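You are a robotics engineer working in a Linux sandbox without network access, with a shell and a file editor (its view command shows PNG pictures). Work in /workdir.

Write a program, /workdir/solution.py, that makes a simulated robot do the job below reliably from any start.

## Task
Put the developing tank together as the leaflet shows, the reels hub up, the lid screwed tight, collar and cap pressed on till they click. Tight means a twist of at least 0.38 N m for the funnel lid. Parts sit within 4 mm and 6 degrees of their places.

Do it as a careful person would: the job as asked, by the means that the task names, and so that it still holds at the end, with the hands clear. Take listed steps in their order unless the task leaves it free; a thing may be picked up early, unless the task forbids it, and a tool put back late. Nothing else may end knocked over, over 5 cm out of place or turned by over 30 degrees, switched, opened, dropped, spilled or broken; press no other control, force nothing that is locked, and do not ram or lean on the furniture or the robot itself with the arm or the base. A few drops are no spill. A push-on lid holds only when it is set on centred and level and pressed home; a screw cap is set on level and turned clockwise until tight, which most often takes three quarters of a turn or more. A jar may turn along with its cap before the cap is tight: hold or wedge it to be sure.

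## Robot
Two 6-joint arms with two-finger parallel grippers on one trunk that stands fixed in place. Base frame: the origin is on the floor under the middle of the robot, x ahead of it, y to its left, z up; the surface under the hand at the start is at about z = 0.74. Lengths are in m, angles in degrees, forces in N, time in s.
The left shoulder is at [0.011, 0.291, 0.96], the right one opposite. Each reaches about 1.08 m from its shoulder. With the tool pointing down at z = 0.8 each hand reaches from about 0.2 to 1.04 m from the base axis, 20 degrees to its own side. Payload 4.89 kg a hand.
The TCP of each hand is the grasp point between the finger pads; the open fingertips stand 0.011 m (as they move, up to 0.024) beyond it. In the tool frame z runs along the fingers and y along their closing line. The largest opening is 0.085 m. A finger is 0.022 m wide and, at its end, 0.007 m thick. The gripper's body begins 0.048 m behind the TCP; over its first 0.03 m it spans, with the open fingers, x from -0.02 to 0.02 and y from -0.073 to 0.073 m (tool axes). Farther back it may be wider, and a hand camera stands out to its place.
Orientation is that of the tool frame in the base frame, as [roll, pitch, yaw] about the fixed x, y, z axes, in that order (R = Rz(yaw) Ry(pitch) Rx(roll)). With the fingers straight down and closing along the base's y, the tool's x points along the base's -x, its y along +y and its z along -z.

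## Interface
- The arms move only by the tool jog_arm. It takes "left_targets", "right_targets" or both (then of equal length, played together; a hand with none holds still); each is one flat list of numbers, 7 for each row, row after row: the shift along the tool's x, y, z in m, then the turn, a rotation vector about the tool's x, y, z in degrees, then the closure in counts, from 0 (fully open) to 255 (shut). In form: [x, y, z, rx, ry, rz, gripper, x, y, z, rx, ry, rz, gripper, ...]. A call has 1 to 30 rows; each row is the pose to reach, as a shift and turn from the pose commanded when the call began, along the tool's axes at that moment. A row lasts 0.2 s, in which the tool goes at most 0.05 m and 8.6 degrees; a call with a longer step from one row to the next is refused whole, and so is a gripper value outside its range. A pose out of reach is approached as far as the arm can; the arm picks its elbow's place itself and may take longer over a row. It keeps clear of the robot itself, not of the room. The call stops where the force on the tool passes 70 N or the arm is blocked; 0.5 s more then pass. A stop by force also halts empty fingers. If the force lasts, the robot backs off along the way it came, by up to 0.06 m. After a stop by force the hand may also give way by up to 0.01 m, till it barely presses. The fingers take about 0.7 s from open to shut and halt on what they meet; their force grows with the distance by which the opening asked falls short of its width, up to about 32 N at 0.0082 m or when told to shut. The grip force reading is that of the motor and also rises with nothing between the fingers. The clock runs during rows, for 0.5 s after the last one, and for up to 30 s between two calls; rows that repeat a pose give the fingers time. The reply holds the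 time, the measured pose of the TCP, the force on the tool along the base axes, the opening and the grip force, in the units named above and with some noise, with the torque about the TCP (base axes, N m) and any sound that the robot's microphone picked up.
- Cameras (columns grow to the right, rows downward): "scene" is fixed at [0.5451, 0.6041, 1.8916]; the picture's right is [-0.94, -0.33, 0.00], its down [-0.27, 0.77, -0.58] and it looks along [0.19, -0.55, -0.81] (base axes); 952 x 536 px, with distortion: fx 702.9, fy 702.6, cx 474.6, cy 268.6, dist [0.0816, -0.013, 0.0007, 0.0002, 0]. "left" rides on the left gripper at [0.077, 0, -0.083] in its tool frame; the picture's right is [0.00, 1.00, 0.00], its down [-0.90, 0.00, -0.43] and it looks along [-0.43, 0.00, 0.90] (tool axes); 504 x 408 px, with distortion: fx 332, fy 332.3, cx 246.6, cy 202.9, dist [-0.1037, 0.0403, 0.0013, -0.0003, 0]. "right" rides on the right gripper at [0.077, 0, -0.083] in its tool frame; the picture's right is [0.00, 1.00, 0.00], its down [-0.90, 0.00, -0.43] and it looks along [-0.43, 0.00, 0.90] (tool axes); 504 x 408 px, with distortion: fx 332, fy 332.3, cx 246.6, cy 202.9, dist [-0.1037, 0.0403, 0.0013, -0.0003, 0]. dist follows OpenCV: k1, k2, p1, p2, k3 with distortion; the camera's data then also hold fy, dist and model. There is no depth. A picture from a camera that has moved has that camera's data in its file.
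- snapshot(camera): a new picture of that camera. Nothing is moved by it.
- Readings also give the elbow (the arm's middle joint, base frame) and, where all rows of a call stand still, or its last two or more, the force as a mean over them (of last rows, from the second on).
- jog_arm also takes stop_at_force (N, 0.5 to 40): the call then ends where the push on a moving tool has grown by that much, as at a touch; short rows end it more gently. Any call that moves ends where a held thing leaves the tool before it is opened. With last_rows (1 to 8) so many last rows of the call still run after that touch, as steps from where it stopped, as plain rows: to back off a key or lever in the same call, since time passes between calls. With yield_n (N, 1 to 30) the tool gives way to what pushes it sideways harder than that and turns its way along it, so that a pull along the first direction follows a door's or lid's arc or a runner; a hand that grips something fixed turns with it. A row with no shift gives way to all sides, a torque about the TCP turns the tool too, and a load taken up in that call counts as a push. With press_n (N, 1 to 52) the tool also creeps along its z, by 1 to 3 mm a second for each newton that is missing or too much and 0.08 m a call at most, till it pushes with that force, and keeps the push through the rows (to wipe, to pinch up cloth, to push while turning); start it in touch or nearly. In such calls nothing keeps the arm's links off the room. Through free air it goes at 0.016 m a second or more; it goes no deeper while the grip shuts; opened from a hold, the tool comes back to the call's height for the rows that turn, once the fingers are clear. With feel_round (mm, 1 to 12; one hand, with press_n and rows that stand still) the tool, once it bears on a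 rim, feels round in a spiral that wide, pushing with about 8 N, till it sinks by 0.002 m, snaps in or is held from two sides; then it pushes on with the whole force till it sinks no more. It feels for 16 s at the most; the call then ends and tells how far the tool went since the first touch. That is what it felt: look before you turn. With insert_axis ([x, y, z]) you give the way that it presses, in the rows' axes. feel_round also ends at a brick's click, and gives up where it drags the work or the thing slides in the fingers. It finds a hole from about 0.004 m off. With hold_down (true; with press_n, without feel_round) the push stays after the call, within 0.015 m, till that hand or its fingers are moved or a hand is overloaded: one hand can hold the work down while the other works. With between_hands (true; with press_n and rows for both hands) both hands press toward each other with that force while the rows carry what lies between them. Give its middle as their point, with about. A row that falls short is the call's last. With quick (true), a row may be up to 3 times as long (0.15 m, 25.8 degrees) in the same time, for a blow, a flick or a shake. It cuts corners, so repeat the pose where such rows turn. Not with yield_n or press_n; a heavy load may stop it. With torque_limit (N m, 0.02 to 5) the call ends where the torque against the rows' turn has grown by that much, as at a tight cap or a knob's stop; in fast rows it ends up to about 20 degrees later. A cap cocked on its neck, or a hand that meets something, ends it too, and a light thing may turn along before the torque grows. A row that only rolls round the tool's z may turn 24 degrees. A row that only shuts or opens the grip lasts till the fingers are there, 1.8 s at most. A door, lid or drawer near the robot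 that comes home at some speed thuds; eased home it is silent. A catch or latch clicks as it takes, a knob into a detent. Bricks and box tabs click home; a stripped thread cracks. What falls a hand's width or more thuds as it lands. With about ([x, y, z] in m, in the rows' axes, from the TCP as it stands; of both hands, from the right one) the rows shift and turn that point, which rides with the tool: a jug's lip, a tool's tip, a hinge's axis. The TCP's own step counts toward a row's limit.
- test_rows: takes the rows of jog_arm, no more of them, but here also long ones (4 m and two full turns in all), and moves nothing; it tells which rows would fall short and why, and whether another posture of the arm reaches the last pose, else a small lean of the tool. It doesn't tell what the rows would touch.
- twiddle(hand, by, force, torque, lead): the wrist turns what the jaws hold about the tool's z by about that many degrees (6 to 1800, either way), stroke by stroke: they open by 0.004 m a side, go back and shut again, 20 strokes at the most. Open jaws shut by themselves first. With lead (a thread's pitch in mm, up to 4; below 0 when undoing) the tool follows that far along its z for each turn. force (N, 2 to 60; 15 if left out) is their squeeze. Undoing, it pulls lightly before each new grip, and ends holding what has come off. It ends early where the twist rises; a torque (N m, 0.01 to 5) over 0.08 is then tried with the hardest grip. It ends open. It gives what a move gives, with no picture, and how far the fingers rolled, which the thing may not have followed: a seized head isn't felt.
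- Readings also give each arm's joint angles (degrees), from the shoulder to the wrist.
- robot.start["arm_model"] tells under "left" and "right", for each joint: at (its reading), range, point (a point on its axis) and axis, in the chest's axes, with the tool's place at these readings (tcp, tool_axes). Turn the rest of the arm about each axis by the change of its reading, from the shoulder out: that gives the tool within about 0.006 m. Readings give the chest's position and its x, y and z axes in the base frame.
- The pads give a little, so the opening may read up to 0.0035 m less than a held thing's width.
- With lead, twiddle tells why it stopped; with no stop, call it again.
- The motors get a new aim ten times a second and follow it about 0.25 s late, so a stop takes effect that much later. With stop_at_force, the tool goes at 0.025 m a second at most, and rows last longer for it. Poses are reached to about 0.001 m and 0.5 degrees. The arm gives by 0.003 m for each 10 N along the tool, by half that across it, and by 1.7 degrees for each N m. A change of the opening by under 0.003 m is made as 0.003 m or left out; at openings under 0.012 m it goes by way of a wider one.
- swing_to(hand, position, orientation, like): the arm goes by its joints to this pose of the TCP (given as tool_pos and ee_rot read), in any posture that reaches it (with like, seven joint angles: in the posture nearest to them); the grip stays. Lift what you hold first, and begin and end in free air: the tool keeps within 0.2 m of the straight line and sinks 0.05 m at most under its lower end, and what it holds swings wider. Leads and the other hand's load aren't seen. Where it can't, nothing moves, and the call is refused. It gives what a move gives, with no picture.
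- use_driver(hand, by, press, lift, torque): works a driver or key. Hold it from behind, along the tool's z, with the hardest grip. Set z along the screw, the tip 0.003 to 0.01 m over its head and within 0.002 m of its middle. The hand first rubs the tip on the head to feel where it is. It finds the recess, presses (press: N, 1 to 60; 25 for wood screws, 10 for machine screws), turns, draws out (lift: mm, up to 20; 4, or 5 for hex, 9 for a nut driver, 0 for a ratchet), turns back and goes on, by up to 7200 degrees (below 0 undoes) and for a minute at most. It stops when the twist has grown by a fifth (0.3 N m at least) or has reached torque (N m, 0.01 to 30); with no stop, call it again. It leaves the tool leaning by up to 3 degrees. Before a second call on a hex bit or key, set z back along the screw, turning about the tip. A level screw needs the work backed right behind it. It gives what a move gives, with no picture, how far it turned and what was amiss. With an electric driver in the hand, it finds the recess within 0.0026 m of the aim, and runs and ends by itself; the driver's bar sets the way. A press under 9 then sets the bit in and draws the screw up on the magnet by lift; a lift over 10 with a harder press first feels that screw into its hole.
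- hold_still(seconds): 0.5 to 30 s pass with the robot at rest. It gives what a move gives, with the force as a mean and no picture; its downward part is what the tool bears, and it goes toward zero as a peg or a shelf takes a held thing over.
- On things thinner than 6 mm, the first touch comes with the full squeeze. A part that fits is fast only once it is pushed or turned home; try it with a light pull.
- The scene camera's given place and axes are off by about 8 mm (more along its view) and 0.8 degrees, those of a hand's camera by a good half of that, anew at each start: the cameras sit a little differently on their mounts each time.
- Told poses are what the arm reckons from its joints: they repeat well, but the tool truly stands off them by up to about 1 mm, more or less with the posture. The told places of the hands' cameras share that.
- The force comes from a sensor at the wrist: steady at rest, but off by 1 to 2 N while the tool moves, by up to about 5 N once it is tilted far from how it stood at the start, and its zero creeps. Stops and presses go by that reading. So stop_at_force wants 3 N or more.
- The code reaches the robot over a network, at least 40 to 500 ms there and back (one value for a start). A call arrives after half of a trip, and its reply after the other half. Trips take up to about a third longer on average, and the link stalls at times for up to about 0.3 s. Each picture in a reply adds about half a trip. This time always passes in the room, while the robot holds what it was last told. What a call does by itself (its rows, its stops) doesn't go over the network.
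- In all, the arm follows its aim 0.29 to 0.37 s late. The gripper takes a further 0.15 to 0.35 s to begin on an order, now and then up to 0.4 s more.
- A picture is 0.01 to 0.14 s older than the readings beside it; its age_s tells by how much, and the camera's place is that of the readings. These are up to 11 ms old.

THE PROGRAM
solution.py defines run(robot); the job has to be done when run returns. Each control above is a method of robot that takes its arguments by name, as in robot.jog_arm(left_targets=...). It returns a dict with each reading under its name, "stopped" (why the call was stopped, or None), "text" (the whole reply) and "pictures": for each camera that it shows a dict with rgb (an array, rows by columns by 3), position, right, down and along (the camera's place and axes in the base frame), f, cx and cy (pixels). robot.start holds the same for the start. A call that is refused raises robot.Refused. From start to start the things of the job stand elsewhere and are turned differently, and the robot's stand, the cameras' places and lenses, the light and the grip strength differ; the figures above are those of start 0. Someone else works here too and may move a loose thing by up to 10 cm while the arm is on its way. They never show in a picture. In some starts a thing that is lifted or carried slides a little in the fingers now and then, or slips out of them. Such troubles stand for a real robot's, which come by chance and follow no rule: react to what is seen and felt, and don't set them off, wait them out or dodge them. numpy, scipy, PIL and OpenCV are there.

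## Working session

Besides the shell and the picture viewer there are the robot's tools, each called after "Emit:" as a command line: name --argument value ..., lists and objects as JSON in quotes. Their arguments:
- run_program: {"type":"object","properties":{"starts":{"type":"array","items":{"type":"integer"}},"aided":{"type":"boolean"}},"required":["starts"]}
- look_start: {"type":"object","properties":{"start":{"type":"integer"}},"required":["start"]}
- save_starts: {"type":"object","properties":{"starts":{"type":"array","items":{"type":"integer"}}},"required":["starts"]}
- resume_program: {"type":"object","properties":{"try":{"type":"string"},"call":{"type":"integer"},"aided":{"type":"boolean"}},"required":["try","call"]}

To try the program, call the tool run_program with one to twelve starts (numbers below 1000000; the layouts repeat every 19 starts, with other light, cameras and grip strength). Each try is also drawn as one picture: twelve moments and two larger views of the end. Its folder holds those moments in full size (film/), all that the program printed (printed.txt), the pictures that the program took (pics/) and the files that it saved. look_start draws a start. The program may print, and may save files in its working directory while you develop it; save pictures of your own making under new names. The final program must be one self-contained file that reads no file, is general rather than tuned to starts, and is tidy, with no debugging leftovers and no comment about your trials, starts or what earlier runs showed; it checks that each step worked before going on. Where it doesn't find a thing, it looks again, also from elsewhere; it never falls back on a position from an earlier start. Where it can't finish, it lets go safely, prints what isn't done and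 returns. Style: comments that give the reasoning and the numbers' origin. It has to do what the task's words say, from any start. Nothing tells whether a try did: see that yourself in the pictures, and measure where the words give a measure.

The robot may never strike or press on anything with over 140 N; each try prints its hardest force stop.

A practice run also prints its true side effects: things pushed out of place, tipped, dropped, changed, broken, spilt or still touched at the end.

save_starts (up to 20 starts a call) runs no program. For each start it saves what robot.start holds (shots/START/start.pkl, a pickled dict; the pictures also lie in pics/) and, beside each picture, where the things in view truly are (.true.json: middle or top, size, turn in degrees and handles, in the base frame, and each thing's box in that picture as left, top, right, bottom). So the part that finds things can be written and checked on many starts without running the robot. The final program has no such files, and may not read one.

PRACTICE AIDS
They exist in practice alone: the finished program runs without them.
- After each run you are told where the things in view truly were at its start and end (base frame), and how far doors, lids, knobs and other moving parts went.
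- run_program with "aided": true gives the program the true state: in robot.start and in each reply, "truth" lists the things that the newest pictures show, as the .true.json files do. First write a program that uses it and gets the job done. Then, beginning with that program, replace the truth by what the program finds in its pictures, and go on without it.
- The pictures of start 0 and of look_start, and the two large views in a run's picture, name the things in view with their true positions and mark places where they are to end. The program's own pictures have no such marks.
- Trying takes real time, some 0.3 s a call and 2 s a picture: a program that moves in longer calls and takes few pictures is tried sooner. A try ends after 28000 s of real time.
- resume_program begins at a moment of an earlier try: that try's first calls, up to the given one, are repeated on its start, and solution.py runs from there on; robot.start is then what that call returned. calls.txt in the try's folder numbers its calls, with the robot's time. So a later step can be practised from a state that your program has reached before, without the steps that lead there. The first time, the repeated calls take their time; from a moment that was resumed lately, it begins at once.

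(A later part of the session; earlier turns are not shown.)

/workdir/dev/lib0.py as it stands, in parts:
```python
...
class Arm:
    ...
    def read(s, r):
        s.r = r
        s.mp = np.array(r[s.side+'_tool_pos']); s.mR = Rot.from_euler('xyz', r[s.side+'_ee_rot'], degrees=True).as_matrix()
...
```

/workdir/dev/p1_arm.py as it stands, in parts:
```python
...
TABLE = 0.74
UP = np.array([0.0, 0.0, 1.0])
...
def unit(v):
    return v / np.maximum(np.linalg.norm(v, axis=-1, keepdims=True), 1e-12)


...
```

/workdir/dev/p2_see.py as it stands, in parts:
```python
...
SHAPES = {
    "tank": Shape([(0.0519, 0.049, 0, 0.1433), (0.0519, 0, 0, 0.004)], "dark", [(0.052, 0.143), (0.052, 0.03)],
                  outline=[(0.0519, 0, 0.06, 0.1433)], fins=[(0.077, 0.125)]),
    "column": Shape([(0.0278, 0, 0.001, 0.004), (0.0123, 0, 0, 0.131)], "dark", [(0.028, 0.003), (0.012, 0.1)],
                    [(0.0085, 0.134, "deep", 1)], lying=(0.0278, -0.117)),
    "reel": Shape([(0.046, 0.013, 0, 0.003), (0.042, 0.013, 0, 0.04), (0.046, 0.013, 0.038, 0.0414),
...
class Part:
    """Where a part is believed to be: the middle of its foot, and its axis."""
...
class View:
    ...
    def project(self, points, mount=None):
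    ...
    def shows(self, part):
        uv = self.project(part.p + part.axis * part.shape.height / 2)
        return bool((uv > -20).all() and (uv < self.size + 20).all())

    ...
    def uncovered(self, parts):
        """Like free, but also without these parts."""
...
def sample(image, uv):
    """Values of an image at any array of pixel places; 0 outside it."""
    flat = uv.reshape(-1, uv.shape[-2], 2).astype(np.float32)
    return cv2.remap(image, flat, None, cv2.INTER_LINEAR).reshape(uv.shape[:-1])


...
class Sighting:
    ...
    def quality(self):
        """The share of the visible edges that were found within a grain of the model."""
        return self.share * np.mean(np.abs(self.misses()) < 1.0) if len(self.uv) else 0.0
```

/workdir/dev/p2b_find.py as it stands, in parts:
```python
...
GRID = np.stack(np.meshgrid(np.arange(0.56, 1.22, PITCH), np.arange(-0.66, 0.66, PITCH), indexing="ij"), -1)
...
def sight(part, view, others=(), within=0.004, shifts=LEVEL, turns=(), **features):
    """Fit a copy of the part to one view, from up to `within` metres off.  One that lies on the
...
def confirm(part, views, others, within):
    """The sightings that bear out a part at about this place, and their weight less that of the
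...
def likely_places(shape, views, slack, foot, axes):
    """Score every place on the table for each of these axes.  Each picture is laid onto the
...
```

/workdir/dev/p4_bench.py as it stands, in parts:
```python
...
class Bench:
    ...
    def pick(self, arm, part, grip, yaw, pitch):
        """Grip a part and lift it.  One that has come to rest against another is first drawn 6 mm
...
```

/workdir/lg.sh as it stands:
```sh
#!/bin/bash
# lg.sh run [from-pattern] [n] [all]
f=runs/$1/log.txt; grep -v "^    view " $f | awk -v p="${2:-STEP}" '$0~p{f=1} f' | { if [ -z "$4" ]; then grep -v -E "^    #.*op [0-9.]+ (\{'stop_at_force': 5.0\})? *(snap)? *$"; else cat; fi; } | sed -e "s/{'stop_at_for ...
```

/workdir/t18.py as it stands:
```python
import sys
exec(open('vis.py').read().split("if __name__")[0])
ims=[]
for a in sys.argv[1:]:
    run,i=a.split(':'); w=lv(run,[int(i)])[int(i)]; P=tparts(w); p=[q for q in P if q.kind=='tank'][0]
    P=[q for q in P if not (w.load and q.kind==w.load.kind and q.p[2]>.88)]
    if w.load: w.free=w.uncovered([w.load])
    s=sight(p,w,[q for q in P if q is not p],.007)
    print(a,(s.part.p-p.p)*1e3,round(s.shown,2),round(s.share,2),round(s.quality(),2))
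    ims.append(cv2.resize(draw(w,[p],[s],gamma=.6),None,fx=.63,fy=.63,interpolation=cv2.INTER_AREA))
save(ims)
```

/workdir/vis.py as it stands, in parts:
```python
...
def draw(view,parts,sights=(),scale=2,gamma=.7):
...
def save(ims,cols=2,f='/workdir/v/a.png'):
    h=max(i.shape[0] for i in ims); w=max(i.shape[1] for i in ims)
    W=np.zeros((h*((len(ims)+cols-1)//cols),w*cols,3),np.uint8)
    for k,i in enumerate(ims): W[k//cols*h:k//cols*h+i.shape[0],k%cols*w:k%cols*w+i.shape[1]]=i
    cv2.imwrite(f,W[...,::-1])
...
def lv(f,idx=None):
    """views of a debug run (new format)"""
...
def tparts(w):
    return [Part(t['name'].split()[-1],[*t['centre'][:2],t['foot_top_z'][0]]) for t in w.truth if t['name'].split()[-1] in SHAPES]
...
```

View /workdir/v/a.png

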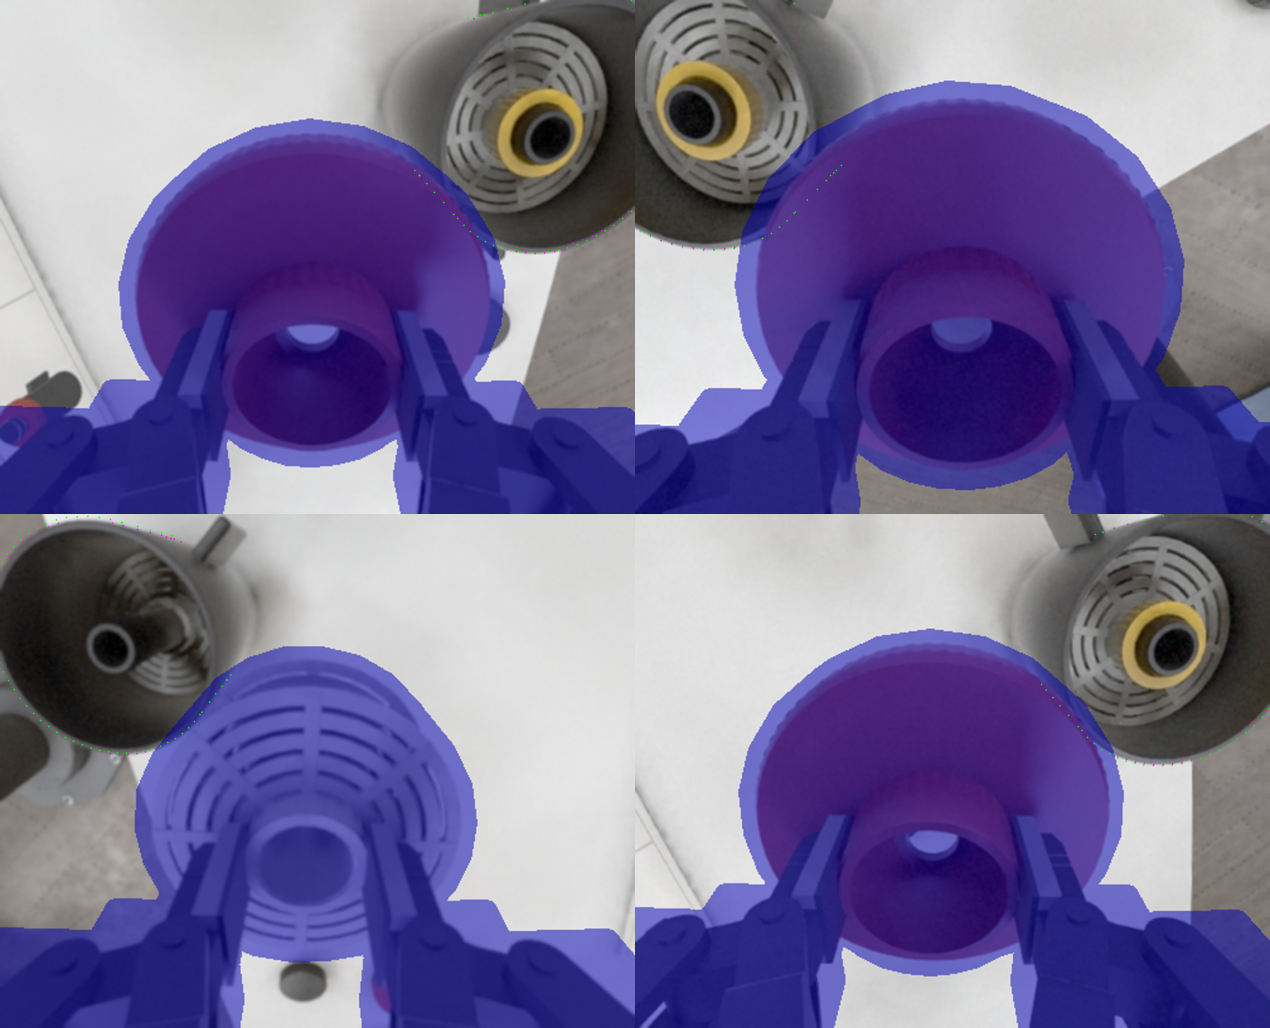

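```bash
cd /workdir; ./lg.sh 024_start25 "STEP rod" 22 all | cut -c1-150; grep -n "^    view" runs/024_start25/log.txt | tail -24 | awk '{printf "%s %s; ",$3,$4}'; echo; ./lg.sh 024_start28 "STEP column" 16 all | cut -c1-170; grep -E "MOVED|^load" runs/024_start2[89]/log.txt | head -8 | cut -c1-150
```

```text
STEP rod
 #140 r 0.6607 -0.3360 0.8652 -0.1 -0.1 F [ 0.3 -0.1 0.6] T [ 0. 0.05 -0.01] op 0.0452 
spot rod [-0.17 -0.17 0. ] 1.0 0.75 ERR [0.11 1.04 0.25] tilt 0
 #142 r 0.6605 -0.3362 0.8167 -0.1 -0.0 F [-0.1 0. -0.1] T [-0.02 -0.02 0. ] op 0.0452 saf5.0 
 #143 r 0.6604 -0.3361 0.8166 -0.1 -0.0 F [ 0.2 -0.3 0.1] T [0.03 0.05 0. ] op 0.0186 
gripped rod 0.0186 [-0.19 0.32 0. ] 0.59 0.64 ERR [-0.08 0.21 0.25] tilt 0
 #145 r 0.6614 -0.3359 0.8367 -0.1 -0.1 F [ 0.1 -0.3 -0.2] T [0.03 0.01 0. ] op 0.0186 
 #146 r 0.7869 -0.1940 1.0342 8.9 0.0 F [0. 0.3 0.1] T [-0.06 0. -0.01] op 0.0 row 12 (right hand): the held thing left the tool thud
SETBACK the rod slipped out of the fingers
 #147 r 0.7867 -0.1944 1.0540 8.9 0.0 F [-0.2 -0.2 -0.2] T [ 0.01 -0.02 -0.01] op 0.0 thud
 #148 r 0.7867 -0.1945 1.0542 8.9 0.0 F [-0.1 -0.1 -0.2] T [-0.01 0. -0.01] op 0.0851 thud
 #149 r 0.7879 -0.1938 1.0598 8.9 -0.1 F [-0.2 -0.3 -0.5] T [ 0.02 -0.01 -0.02] op 0.0851 thud
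 MOVED rod [0.795, -0.184, 0.749] tilt 85 from [0.661, -0.336, 0.773]
 #151 r 0.5506 -0.5493 1.0991 0.2 0.3 F [-0.1 -0.5 -0.1] T [ 0.05 -0.01 -0.01] op 0.0851 thud
 #152 l 0.6792 0.4196 1.0997 0.0 -0.0 F [-0.5 0.4 0.5] T [-0.08 -0.01 0. ] op 0.0365 snap
 #154 l 0.9203 0.3998 1.0699 150.0 -25.1 F [-1.1 2.3 -1.1] T [-0.33 -0.16 -0.14] op 0.0365 snap
 #156 l 0.8798 0.1000 1.0696 135.1 -25.0 F [-1.2 1.5 -1. ] T [-0.25 -0.18 -0.06] op 0.0365 snap
 #158 l 0.6794 0.1205 1.0998 -0.1 0.1 F [0. 0.5 0.4] T [-0.08 0.02 0.02] op 0.0365 snap
 #160 l 0.7998 0.2497 1.0003 -90.1 0.2 F [-0.1 0.2 0.5] T [-0.03 0.02 0. ] op 0.0365 snap
 #162 l 0.5494 0.5500 1.1001 0.1 -0.1 F [-0.3 0. 0.2] T [-0.01 -0.02 -0.01] op 0.0365 snap
 #163 r 0.6798 -0.4204 1.1001 0.2 -0.2 F [ 0.1 -0.8 -0.1] T [0.1 0.03 0. ] op 0.0851 thud
 #165 r 0.9200 -0.4010 1.0696 -150.2 -24.9 F [ 0.2 -0.4 0.4] T [ 0.03 0.04 -0.01] op 0.0851 thud
40 #144; 41 #150; 42 #153; 43 #155; 44 #157; 45 #159; 46 #161; 47 #164; 48 #166; 49 #168; 50 #170; 51 #172; 52 #175; 53 #177; 54 #179; 55 #181; 56 #183; 57 #185; 58 #188; 59 #190; 60 #192; 61 #194; 62 #196; 63 #198; 
STEP column
 #23 r 0.5497 -0.5497 1.0992 -0.1 0.3 F [ 0.5 0.6 -0.8] T [-0.08 0.12 0.02] op 0.0852 
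 #24 l 0.6659 0.1298 0.9304 0.1 0.1 F [-0.1 -0.2 0. ] T [ 0.02 -0.01 0.01] op 0.0492 
spot column [0.38 0.33 0. ] 1.0 0.9 ERR [ 0.72 -1.08 -0.5 ] tilt 0
 #26 l 0.6664 0.1308 0.8728 0.1 0.1 F [-0.5 0.2 0.1] T [-0.02 -0.07 0.02] op 0.0492 saf5.0 
 #27 l 0.6663 0.1308 0.8729 0.1 0.1 F [-0.5 -0.3 0.2] T [ 0.02 -0.08 0.01] op 0.0248 
gripped column 0.0248 [ 0.22 -0.61 0. ] 0.77 0.66 ERR [ 0.94 -0.81 -0.5 ] tilt 0
 #29 l 0.6658 0.1301 0.8925 -0.3 -0.1 F [-0.4 -0.1 0.3] T [ 0.02 -0.03 -0.01] op 0.0248 
 #30 l 0.7467 0.1152 1.0608 -28.1 -0.2 F [-0.2 -0.4 0.1] T [ 0.06 -0.04 -0.02] op 0.0 row 10 (left hand): the held thing left the tool thud, thud
SETBACK the column slipped out of the fingers
 #31 l 0.7470 0.1156 1.0807 -28.0 -0.1 F [-0.2 -0.2 -0.3] T [ 0.03 -0.04 0. ] op 0.0 thud, thudthud
 #32 l 0.7468 0.1155 1.0809 -28.0 -0.1 F [-0.3 -0.4 -0.1] T [ 0.05 -0.05 0. ] op 0.0852 thud, thudthud
 #33 l 0.7467 0.1154 1.0596 -28.0 -0.1 F [-0.1 0.1 0.6] T [ 0. -0.01 0.01] op 0.0852 thud, thudthud
 MOVED column [0.408, 0.016, 0.02] tilt 97 from [0.666, 0.131, 0.807]
 #35 l 0.6804 0.4201 1.1006 0.1 0.0 F [-0.4 -0.2 -0.5] T [ 0.02 -0.05 0.01] op 0.0852 thud, thudthud
 #37 l 0.9210 0.3992 1.0704 149.9 -24.8 F [ 0.8 -0.8 0.7] T [0.13 0.16 0.05] op 0.0852 thud, thudthud
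runs/024_start28/log.txt:  MOVED column [0.408, 0.016, 0.02] tilt 97 from [0.666, 0.131, 0.807]
runs/024_start29/log.txt:load tank 0.0055 [-2.01 -0.    0.46] tilt 0.8 0.19 0.38 was ERR [-0.49 -1.85 -0.13] tilt 0
runs/024_start29/log.txt:  MOVED tank [0.686, 0.244, 0.813] tilt 0 from [0.717, 0.182, 0.838]
runs/024_start29/log.txt:load column 0.0245 [-0.16 -0.    0.05] tilt 0.1 0.75 0.71 was ERR [-0.07 -0.23 -0.9 ] tilt 0
runs/024_start29/log.txt:load column 0.0245 [-8.02 -0.   -1.04] tilt 3.5 0.41 0.6 was ERR [ 0.32 -0.38 -0.65] tilt 0
runs/024_start29/log.txt:load column 0.0245 [ 7.03 -0.01  6.24] tilt -3.2 0.76 0.59 was ERR [ 3.98 -0.56 -0.41] tilt 4
runs/024_start29/log.txt:load reel 0.0324 [-0.29 -0.    0.26] tilt 0.3 0.62 0.88 was ERR [0.23 0.27 0.8 ] tilt 0
runs/024_start29/log.txt:load reel 0.0331 [-0.04 -0.    0.06] tilt 0.0 0.62 0.75 was ERR [ 0.6  -0.76  0.7 ] tilt 0
```

```bash
cd /workdir; python3 vis.py 024_start25 41,48,49,51,60,61 0.85 3; cp v/a.png v/b.png; python3 t18.py 024_start29:18 >/dev/null 2>&1; ./lg.sh 024_start29 "STEP column" 45 | cut -c1-150
```

```text
STEP column
relay tank left 0 0 0 [0.72 0.18 0.74] [0. 0. 1.]
spot tank [ 1.11 -0.25 0. ] 0.83 0.85 ERR [ 1.11 -0.79 -0.35] tilt 0
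gripped tank 0.0055 [0. 0. 0.] 0.19 0.08 ERR [ 0.11 -1.1 -0.35] tilt 0
load tank 0.0055 [-2.01 -0. 0.46] tilt 0.8 0.19 0.38 was ERR [-0.49 -1.85 -0.13] tilt 0
 now ERR [-0.49 -1.85 -0.13] tilt 0
 #33 l 0.7167 0.2303 0.8853 -0.1 0.2 F [ 0.6 -1. 0.8] T [0.06 0.07 0. ] op 0.0055 saf4.0 row 6 (left hand): touch 
lowered tank 0.0 0.005 [ 0.6 -1. 0.8]
 MOVED tank [0.686, 0.244, 0.813] tilt 0 from [0.717, 0.182, 0.838]
spot column [0.02 0.19 0. ] 1.0 0.88 ERR [-0.39 0.19 -0.5 ] tilt 0
gripped column 0.0245 [-0.29 0.62 0. ] 0.75 0.7 ERR [-0.67 0.06 -0.5 ] tilt 0
load column 0.0245 [-0.16 -0. 0.05] tilt 0.1 0.75 0.71 was ERR [-0.07 -0.23 -0.9 ] tilt 0
 now ERR [ 0. -0.25 -0.95] tilt 0
spot tank [0. 0. 0.] 1.0 0.0 ERR [ 30.21 -64.1 -0.35] tilt 0
load column 0.0245 [-8.02 -0. -1.04] tilt 3.5 0.41 0.6 was ERR [ 0.32 -0.38 -0.65] tilt 0
 now ERR [ 4.15 -1.33 0.27] tilt 0
refound tank [-29.98 63.29 0. ] [0. 0. 1.] ERR [ 0.23 -0.81 -0.35] tilt 0
SETBACK the tank wasn't seen where it had been
load column 0.0245 [ 7.03 -0.01 6.24] tilt -3.2 0.76 0.59 was ERR [ 3.98 -0.56 -0.41] tilt 4
 now ERR [ 0.37 -0.01 -6.3 ] tilt 4
spot tank [-0.64 0.1 0. ] 1.0 0.83 ERR [-0.41 -0.7 -0.35] tilt 0
 #49 l 0.6859 0.2422 0.8816 -8.8 -0.3 F [-0.8 -0.4 1.5] T [ 0.07 -0.06 0. ] op 0.024 saf4.0 row 14 (left hand): touch 
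lowered column 0.003 0.01 [-0.8 -0.4 1.5]
inspect column tank [0.92 0.3 0. ] 0.76 0.68
 truth [('tank', [0, 0], 0.74, 0), ('column', [0, -1], 0.744, 0)]
 clarity column 0.99
STEP reel
spot reel [0.74 0.4 0. ] 1.0 0.9 ERR [-0.08 -0.68 0.5 ] tilt 0
gripped reel 0.0336 [-0.07 0.51 0. ] 0.63 0.86 ERR [-0.15 -0.23 0.5 ] tilt 0
 #59 l 0.8991 0.2382 0.9126 -0.1 0.1 F [ 0. -0.5 -0.1] T [ 0.06 0. -0.01] op 0.0 row 3 (left hand): the held thing left the tool 
SETBACK the reel slipped out of the fingers
refound reel [-2.05 -1.69 0. ] [0. 0. 1.] ERR [-0.08 -0.1 0.5 ] tilt 0
spot reel [0.61 0.12 0. ] 1.0 0.92 ERR [0.53 0.02 0.5 ] tilt 0
gripped reel 0.0331 [-0.02 0.53 0. ] 0.62 0.87 ERR [ 0.51 -0.61 0.5 ] tilt 0
load reel 0.0324 [-0.29 -0. 0.26] tilt 0.3 0.62 0.88 was ERR [0.23 0.27 0.8 ] tilt 0
 now ERR [0.35 0.32 0.54] tilt 0
spot tank [-0.61 0.08 0. ] 0.72 0.61 ERR [-0.11 -0.32 -0.35] tilt 0
column top [-0.16 -1.42 0. ] [-0.16 -1.42 4. ] 1.0 0.57
 #73 l 0.6862 0.2425 0.8690 21.3 0.0 F [0.1 0. 0.2] T [0. 0.01 0. ] op 0.0324 saf4.0 
lowered reel 0.0601 0.063 [0.1 0. 0.2]
inspect reel tank [0.39 0.41 0. ] 0.78 0.98
 truth [('tank', [0, 0], 0.74, 0), ('column', [0, -1], 0.744, 0), ('reel', [0, -1], 0.748, 0)]
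 clarity reel 0.52
STEP reel
spot reel [ 0.29 -0.34 0. ] 1.0 0.89 ERR [ 0.25 -1.68 0.5 ] tilt 0
```

View /workdir/v/b.png

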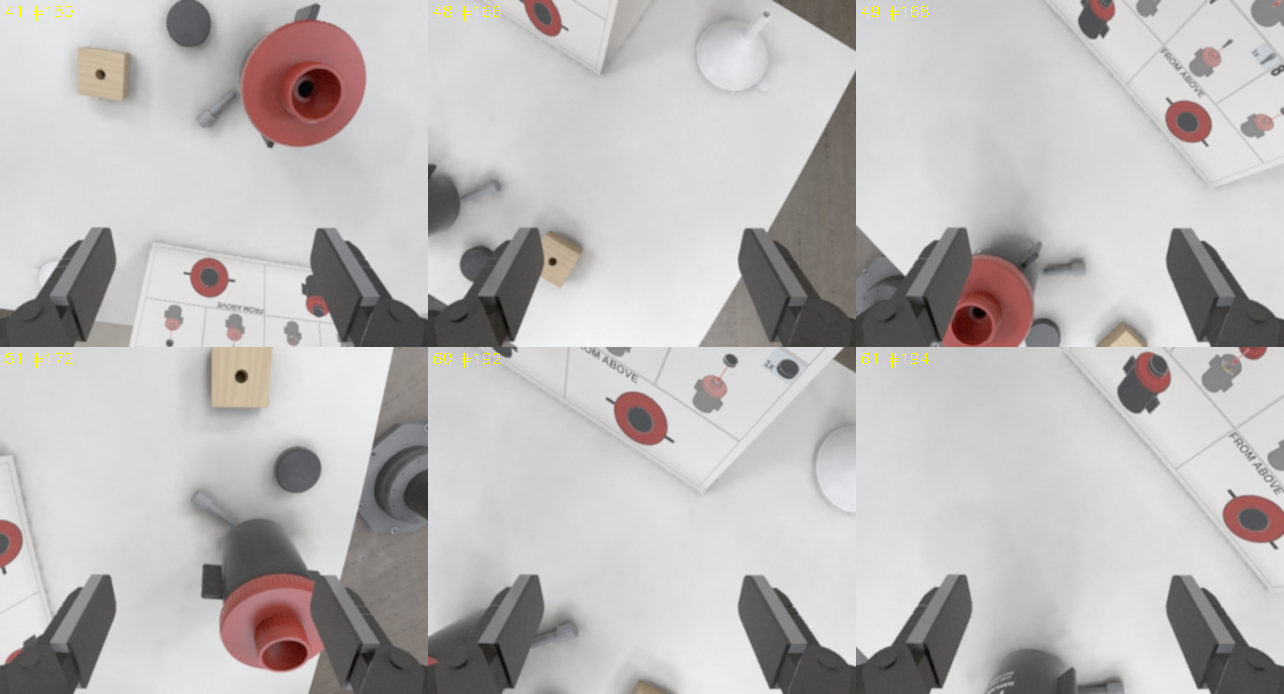

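```bash
cd /workdir; cat > t19.py <<'EOF'
import sys
exec(open('vis.py').read().split("if __name__")[0])
run='024_start25'; idx=list(range(41,52)); V=lv(run,idx); w=V[41]
others=[p for p in tparts(w) if p.kind!='rod']; print([(p.kind,p.p) for p in others])
a=np.radians(-48); ax=unit(np.array([np.cos(a),np.sin(a),.09]))
for name,vs in (('one',[w]),('tour',[V[i] for i in idx[1:]])):
    axes=[unit(np.array([np.cos(a),np.sin(a),.09])) for a in np.radians(np.arange(0,360,5))]
    sc=likely_places(SHAPES['rod'],vs,.002,TABLE,axes)
    for k in range(5):
        way,*ix=np.unravel_index(sc.argmax(),sc.shape); pl=GRID[tuple(ix)]
        p=Part('rod',[*pl,TABLE+.0054],axes[way]); g,wt=confirm(p,vs,others,.009)
        print(name,pl,way*5,sc.max().round(2),len(g),round(wt,2),[(round(s.shown,2),round(s.quality(),2)) for s in (sight(p,v,others,.009) for v in vs if v.shows(p))])
        sc[:,np.linalg.norm(GRID-pl,axis=2)<.015]=0
t=Part('rod',np.array([.795,-.184,.749])-ax*.033,ax)
s=sight(t,w,others,.009); print(s.shown,s.quality(),s.part.p,s.part.axis)
ims=[draw(w,[s.part],[s]),cv2.resize(np.dstack([w.tints['grey']*255]*3).astype(np.uint8),None,fx=2,fy=2)]
save([i[:500,300:900] for i in ims])
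EOF
python3 t19.py
```

```text
[('tank', array([ 0.735, -0.117,  0.74 ])), ('column', array([ 0.735, -0.117,  0.744])), ('reel', array([ 0.735, -0.117,  0.802])), ('reel', array([ 0.735, -0.117,  0.748])), ('collar', array([ 0.735, -0.117,  0.856])), ('lid', array([ 0.735, -0.117,  0.872])), ('cap', array([ 0.694, -0.236,  0.74 ]))]
one [ 0.772 -0.164] 320 0.39 0 -0.06 [(np.float64(1.0), np.float64(0.29))]
one [ 0.824 -0.204] 145 0.35 0 -0.03 [(np.float64(1.0), np.float64(0.41))]
one [ 0.756 -0.16 ] 330 0.28 0 -0.05 [(np.float64(0.87), np.float64(0.31))]
one [ 0.832 -0.22 ] 135 0.28 0 -0.08 [(np.float64(1.0), np.float64(0.23))]
one [ 0.76  -0.176] 340 0.26 0 -0.06 [(np.float64(1.0), np.float64(0.31))]
tour [1.18  0.464] 5 0.45 1 -0.04 [(np.float64(0.49), np.float64(0.54)), (np.float64(1.0), np.float64(0.3)), (np.float64(0.0), 0.0)]
tour [1.196 0.46 ] 15 0.37 1 -0.03 [(np.float64(0.48), np.float64(0.55)), (np.float64(1.0), np.float64(0.31)), (np.float64(0.0), 0.0), (np.float64(0.0), 0.0)]
tour [1.168 0.476] 350 0.36 1 0.04 [(np.float64(0.29), np.float64(0.88)), (np.float64(1.0), np.float64(0.28)), (np.float64(0.0), 0.0)]
tour [1.18  0.508] 0 0.35 0 -0.07 [(np.float64(0.0), 0.0), (np.float64(1.0), np.float64(0.25)), (np.float64(0.0), 0.0)]
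tour [1.184 0.48 ] 345 0.34 0 -0.1 [(np.float64(0.63), np.float64(0.4)), (np.float64(1.0), np.float64(0.23)), (np.float64(0.0), 0.0)]
1.0 0.2553956834532374 [ 0.7739 -0.1543  0.746 ] [ 0.6677 -0.739   0.0896]
```

View /workdir/v/a.png

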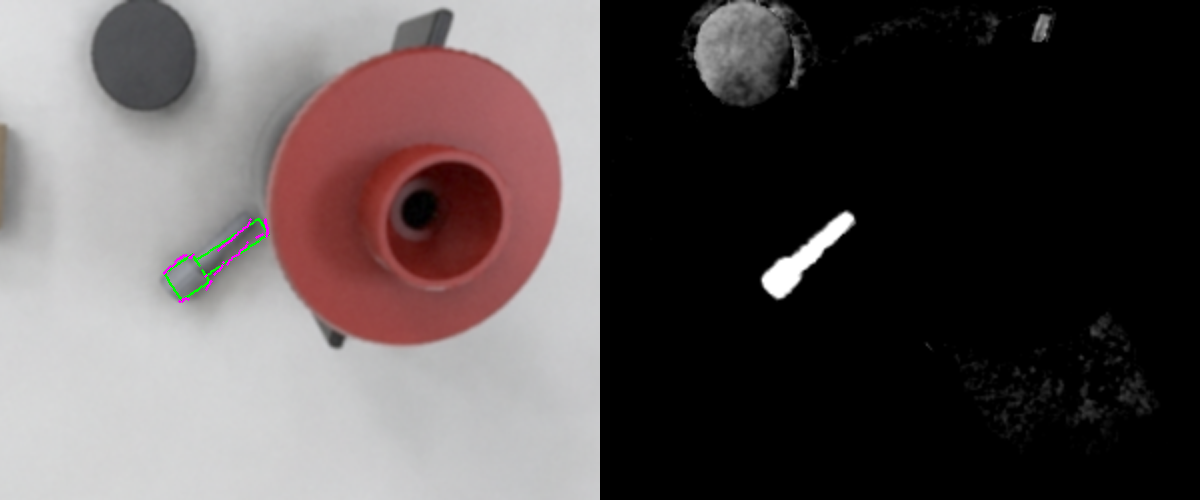

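```bash
cd /workdir; cat > t20.py <<'EOF'
import sys,glob,os
exec(open('vis.py').read().split("if __name__")[0])
def chans(w):
    r,g,b=np.moveaxis(w.rgb,2,0); light=w.rgb.mean(2)+.05
    return {'now':(b-2*r)/.15,'b1.4r':(b-1.4*r)/.08,'b1.2r':(b-1.2*r)/.06,'chroma':(b-r)/light/.05,'mix':(b-r)/light/.08-r/.5}
res={}
for d in sorted(glob.glob('runs/01[6-9]*')+glob.glob('runs/02*')):
    if not os.path.exists(d+'/views.pkl'): continue
    D=pickle.load(open(d+'/views.pkl','rb')); pick=[]; n={}
    for i,v in enumerate(D):
        t=[t for t in v['truth'] if t['name'].endswith(' rod')]
        if not t or not v['mount'].any(): continue
        t=t[0]; dist=np.linalg.norm(v['p']-t['centre'])
        if v['load'] and v['load'][0]=='rod': k='hand'
        elif t['foot_top_z'][0]>.745: continue
        else: k=('lying' if t['tilt']>45 else 'up')+('-near' if dist<.13 else '-far')
        if dist>.4 or n.get(k,0)>=(8 if 'lying' in k else 2): continue
        n[k]=n.get(k,0)+1; pick.append((i,k,t))
    V=lv(d+'/views.pkl',[i for i,_,_ in pick])
    for i,k,t in pick:
        w=V[i]; c=np.array(t['centre']); others=[p for p in tparts(w) if p.kind!='rod']
        if k=='hand': p=w.load
        elif 'up' in k: p=Part('rod',[*c[:2],TABLE])
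        else:
            a=np.radians(t['turn']-90) if 'turn' in t else None
            best=None
            for a in np.radians(np.arange(0,360,4)):
                ax=unit(np.array([np.cos(a),np.sin(a),.09])); q=Part('rod',[*(c-ax*.033)[:2],TABLE+.0054],ax)
                s=np.linspace(0.003,.062,20); side=np.cross(UP,ax)
                pts=np.concatenate([q.p+np.outer(s,ax)]+[q.p+np.outer(s[-5:],ax)+o*side for o in(-.007,.007)])
                v=sample(w.tints['grey'],w.project(pts)[None]).mean()
                if not best or v>best[0]: best=v,q
            p=best[1]
        if k!='hand' and w.load: w.free=w.uncovered([w.load])
        for name,im in chans(w).items():
            w.channels['grey']=im
            s=sight(p,w,others,.001,[UP],[]) if k=='hand' else sight(p,w,others,.007)
            if s.shown>.4:
                e=s.part.p+s.part.axis*.033-c
                res.setdefault((k,name),[]).append((s.quality(),np.linalg.norm(e[:2 if k!='hand' else 3])*1e3))
for k in sorted(res):
    a=np.array(res[k]); print(k,len(a),'q pct',np.percentile(a[:,0],[5,20,50]).round(2),'fail %.2f'%np.mean(a[:,0]<.5),'err',np.percentile(a[:,1],[50,90,100]).round(1))
EOF
time python3 t20.py
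```

```text
('hand', 'b1.2r') 26 q pct [0.31 0.7  0.79] fail 0.12 err [ 1.2  1.5 25.4]
('hand', 'b1.4r') 26 q pct [0.39 0.72 0.91] fail 0.08 err [ 1.2  1.8 25.6]
('hand', 'chroma') 25 q pct [0.13 0.16 0.26] fail 0.92 err [1.9 4.6 6.9]
('hand', 'mix') 26 q pct [0.24 0.45 0.58] fail 0.35 err [ 1.2  2.1 24.2]
('hand', 'now') 26 q pct [0.38 0.69 0.91] fail 0.08 err [ 1.2  1.8 26.1]
('lying-far', 'b1.2r') 22 q pct [0.34 0.6  0.78] fail 0.14 err [0.9 1.9 7. ]
('lying-far', 'b1.4r') 22 q pct [0.27 0.56 0.74] fail 0.14 err [1.  3.5 8.7]
('lying-far', 'chroma') 22 q pct [0.45 0.48 0.59] fail 0.23 err [0.9 2.3 2.8]
('lying-far', 'mix') 22 q pct [0.4  0.72 0.79] fail 0.09 err [0.9 1.6 2.1]
('lying-far', 'now') 22 q pct [0.27 0.44 0.69] fail 0.27 err [1.2 7.5 8.6]
('lying-near', 'b1.2r') 20 q pct [0.15 0.29 0.63] fail 0.35 err [1.1 3.2 8.1]
('lying-near', 'b1.4r') 20 q pct [0.17 0.31 0.58] fail 0.30 err [1.1 3.2 6.2]
('lying-near', 'chroma') 20 q pct [0.2  0.25 0.46] fail 0.55 err [1.3 4.8 9.5]
('lying-near', 'mix') 20 q pct [0.16 0.36 0.7 ] fail 0.35 err [1.2 2.9 8.8]
('lying-near', 'now') 20 q pct [0.15 0.24 0.57] fail 0.40 err [1.2 3.3 6.3]
('up-far', 'b1.2r') 13 q pct [0.65 0.8  0.89] fail 0.08 err [0.7 1.4 2.2]
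('up-far', 'b1.4r') 13 q pct [0.78 0.91 0.95] fail 0.00 err [0.6 1.4 2.2]
('up-far', 'chroma') 13 q pct [0.25 0.32 0.42] fail 0.77 err [3.  5.9 6.3]
('up-far', 'mix') 13 q pct [0.36 0.46 0.62] fail 0.23 err [1.  2.4 2.9]
('up-far', 'now') 13 q pct [0.78 0.92 0.98] fail 0.00 err [0.7 1.5 2.1]
('up-near', 'b1.2r') 44 q pct [0.36 0.5  0.62] fail 0.20 err [ 0.8  2.  10.2]
('up-near', 'b1.4r') 44 q pct [0.39 0.55 0.69] fail 0.18 err [0.8 1.8 7.5]
('up-near', 'chroma') 44 q pct [0.23 0.29 0.36] fail 0.82 err [1.1 5.5 7.8]
('up-near', 'mix') 44 q pct [0.24 0.37 0.52] fail 0.48 err [ 0.8  2.8 11.6]
('up-near', 'now') 45 q pct [0.27 0.5  0.72] fail 0.20 err [0.8 2.1 7.2]
real	0m52.464s
user	0m49.958s
sys	0m2.557s
```

```bash
cd /workdir; python3 - <<'EOF'
s=open('t20.py').read()
s=s.replace("res={}","res={}; ims=[]; data=[]").replace("        for name,im in chans(w).items():","""        data.append((d,i,k,c,p.p,p.axis))
        for name,im in list(chans(w).items())[:1]:""")
s=s.replace("                e=s.part.p","""                if k!='hand' and s.quality()<.5:
                    u=(w.project(c)*2).astype(int); im=np.pad(draw(w,[s.part],[s],gamma=.8),((160,160),(160,160),(0,0)))[u[1]:u[1]+320,u[0]:u[0]+320].copy()
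                    cv2.putText(im,f'{d[5:]}:{i} {s.quality():.2f}',(3,14),0,.5,(0,0,255),1)
                    if im.shape[:2]==(320,320): ims.append(im)
                e=s.part.p""")
s=s.split('for k in sorted(res)')[0]+"pickle.dump(data,open('v/rods.pkl','wb')); print(len(ims)); save(ims[::max(1,len(ims)//12)][:12],cols=4)\n"
open('t21.py','w').write(s)
EOF
python3 t21.py
```

```text
Traceback (most recent call last):
  File "/workdir/t21.py", line 42, in <module>
    cv2.putText(im,f'{d[5:]}:{i} {s.quality():.2f}',(3,14),0,.5,(0,0,255),1)
    ~~~~~~~~~~~^^^^^^^^^^^^^^^^^^^^^^^^^^^^^^^^^^^^^^^^^^^^^^^^^^^^^^^^^^^^^
cv2.error: OpenCV(4.12.0) :-1: error: (-5:Bad argument) in function 'putText'
> Overload resolution failed:
>  - Layout of the output array img is incompatible with cv::Mat
>  - Expected Ptr<cv::UMat> for argument 'img'
```

View /workdir/v/a.png

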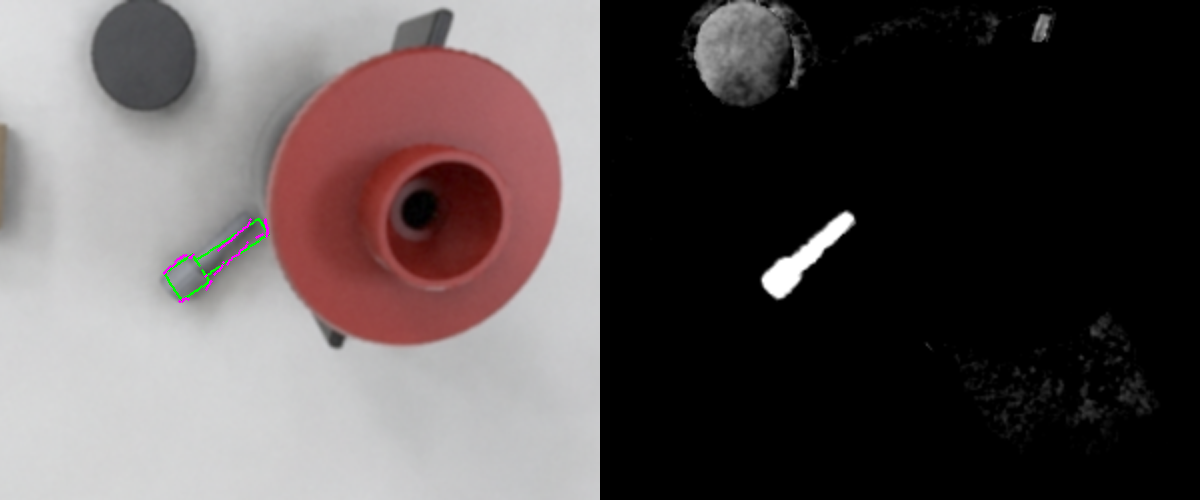

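```bash
cd /workdir; sed -i "s/if k!='hand' and s.quality()<.5:/if k!='hand' and s.quality()<.5 and (w.project(c)>0).all() and (w.project(c)<w.size).all():/" t21.py; python3 t21.py
```

```text
22
```

View /workdir/v/a.png

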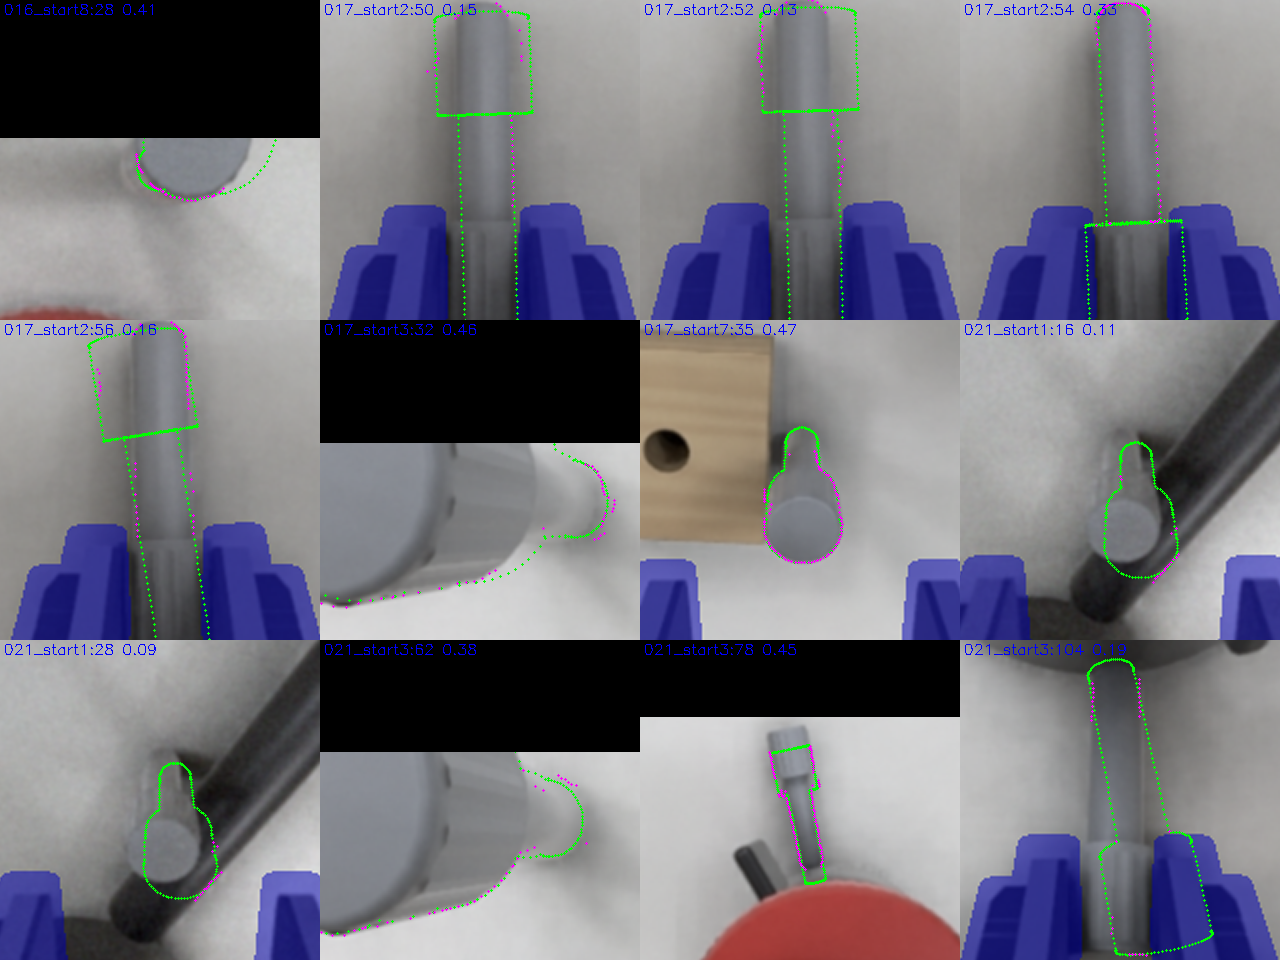

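```bash
cd /workdir; cat > t22.py <<'EOF'
import sys,glob,os
exec(open('vis.py').read().split("if __name__")[0])
def chans(w):
    r,g,b=np.moveaxis(w.rgb,2,0); light=w.rgb.mean(2)+.05; c=(b-r)/light; cs=cv2.GaussianBlur(c,(0,0),.8)
    return {'now':(b-2*r)/.15,'mix':c/.08-r/.5,'mix2':c/.06-r/.25,'clip':np.clip(c/.05,0,1.2)*1.5-r/.3,'clip2':np.clip(cs/.05,0,1.2)*2-r/.25,'clip3':np.clip(c/.05,0,1.5)*2-r/.15}
res={}; data=pickle.load(open('v/rods.pkl','rb'))
for d in sorted({x[0] for x in data}):
    rows=[x for x in data if x[0]==d]; V=lv(d+'/views.pkl',[x[1] for x in rows])
    for _,i,k,c,pp,ax in rows:
        w=V[i]; p=Part('rod',pp,ax); others=[p for p in tparts(w) if p.kind!='rod']; u=w.project(c)
        if k!='hand' and (w.opening<.03 or (u<30).any() or (u>w.size-30).any()): continue
        if k!='hand' and w.load: w.free=w.uncovered([w.load])
        for name,im in chans(w).items():
            w.channels['grey']=im.astype(np.float32)
            s=sight(p,w,others,.001,[UP],[]) if k=='hand' else sight(p,w,others,.007)
            if s.shown>.4:
                e=s.part.p+s.part.axis*.033-c
                res.setdefault((k,name),[]).append((s.quality(),np.linalg.norm(e[:2 if k!='hand' else 3])*1e3))
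for k in sorted(res):
    a=np.array(res[k]); print(k,len(a),'q',np.sort(a[:,0])[:5].round(2),np.median(a[:,0]).round(2),'err',np.percentile(a[:,1],[50,90,100]).round(1))
EOF
time python3 t22.py
```

```text
('hand', 'clip') 26 q [0.07 0.36 0.44 0.49 0.54] 0.8 err [ 1.2  1.6 23.6]
('hand', 'clip2') 26 q [0.1  0.35 0.42 0.52 0.54] 0.83 err [ 1.2  1.8 21.4]
('hand', 'clip3') 26 q [0.08 0.37 0.49 0.56 0.67] 0.86 err [ 1.2  1.9 25.1]
('hand', 'mix') 26 q [0.05 0.19 0.37 0.39 0.41] 0.58 err [ 1.2  2.1 24.2]
('hand', 'mix2') 26 q [0.07 0.31 0.45 0.45 0.47] 0.7 err [ 1.2  1.8 25.4]
('hand', 'now') 26 q [0.05 0.31 0.59 0.59 0.63] 0.91 err [ 1.2  1.8 26.1]
('lying-far', 'clip') 18 q [0.37 0.63 0.64 0.69 0.7 ] 0.76 err [0.7 1.7 2.4]
('lying-far', 'clip2') 18 q [0.23 0.65 0.67 0.73 0.73] 0.78 err [0.7 2.  5.6]
('lying-far', 'clip3') 18 q [0.42 0.65 0.67 0.74 0.75] 0.82 err [0.7 1.4 2.2]
('lying-far', 'mix') 18 q [0.39 0.7  0.71 0.73 0.74] 0.79 err [0.8 1.2 2.1]
('lying-far', 'mix2') 18 q [0.42 0.73 0.74 0.75 0.75] 0.83 err [0.7 1.3 2.1]
('lying-far', 'now') 18 q [0.25 0.28 0.37 0.44 0.51] 0.69 err [1.2 7.3 8.6]
('lying-near', 'clip') 12 q [0.4  0.48 0.54 0.55 0.59] 0.72 err [0.8 2.  2.8]
('lying-near', 'clip2') 12 q [0.43 0.49 0.59 0.61 0.61] 0.79 err [0.9 1.9 2.7]
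('lying-near', 'clip3') 12 q [0.4  0.43 0.57 0.62 0.67] 0.78 err [0.9 1.9 5.9]
('lying-near', 'mix') 12 q [0.4  0.61 0.7  0.7  0.74] 0.75 err [0.9 1.2 8.8]
('lying-near', 'mix2') 12 q [0.48 0.78 0.78 0.78 0.78] 0.8 err [0.9 1.2 8.8]
('lying-near', 'now') 12 q [0.35 0.48 0.52 0.57 0.6 ] 0.65 err [0.8 1.2 4.9]
('up-far', 'clip') 4 q [0.29 0.72 0.86 0.87] 0.79 err [1.6 2.3 2.4]
('up-far', 'clip2') 4 q [0.31 0.77 0.88 0.98] 0.82 err [1.1 2.  2.3]
('up-far', 'clip3') 4 q [0.43 0.84 0.89 0.97] 0.86 err [1.1 2.  2.3]
('up-far', 'mix') 4 q [0.28 0.62 0.74 0.75] 0.68 err [1.1 2.3 2.7]
('up-far', 'mix2') 4 q [0.42 0.83 0.91 0.91] 0.87 err [1.  2.1 2.5]
('up-far', 'now') 4 q [0.64 0.92 0.97 1.  ] 0.94 err [0.6 1.7 2.1]
('up-near', 'clip') 22 q [0.24 0.33 0.35 0.37 0.39] 0.51 err [1.1 7.5 9.8]
('up-near', 'clip2') 22 q [0.24 0.34 0.39 0.39 0.41] 0.59 err [1.1 7.3 9.8]
('up-near', 'clip3') 22 q [0.26 0.33 0.39 0.4  0.44] 0.61 err [1.1 7.5 9.6]
('up-near', 'mix') 22 q [0.21 0.23 0.29 0.35 0.37] 0.53 err [ 1.   1.8 11.6]
('up-near', 'mix2') 22 q [0.29 0.3  0.31 0.33 0.42] 0.63 err [ 1.   7.9 11.5]
('up-near', 'now') 22 q [0.09 0.11 0.47 0.47 0.48] 0.73 err [0.9 1.6 7.2]
real	0m34.447s
user	0m33.219s
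sys	0m1.491s
```

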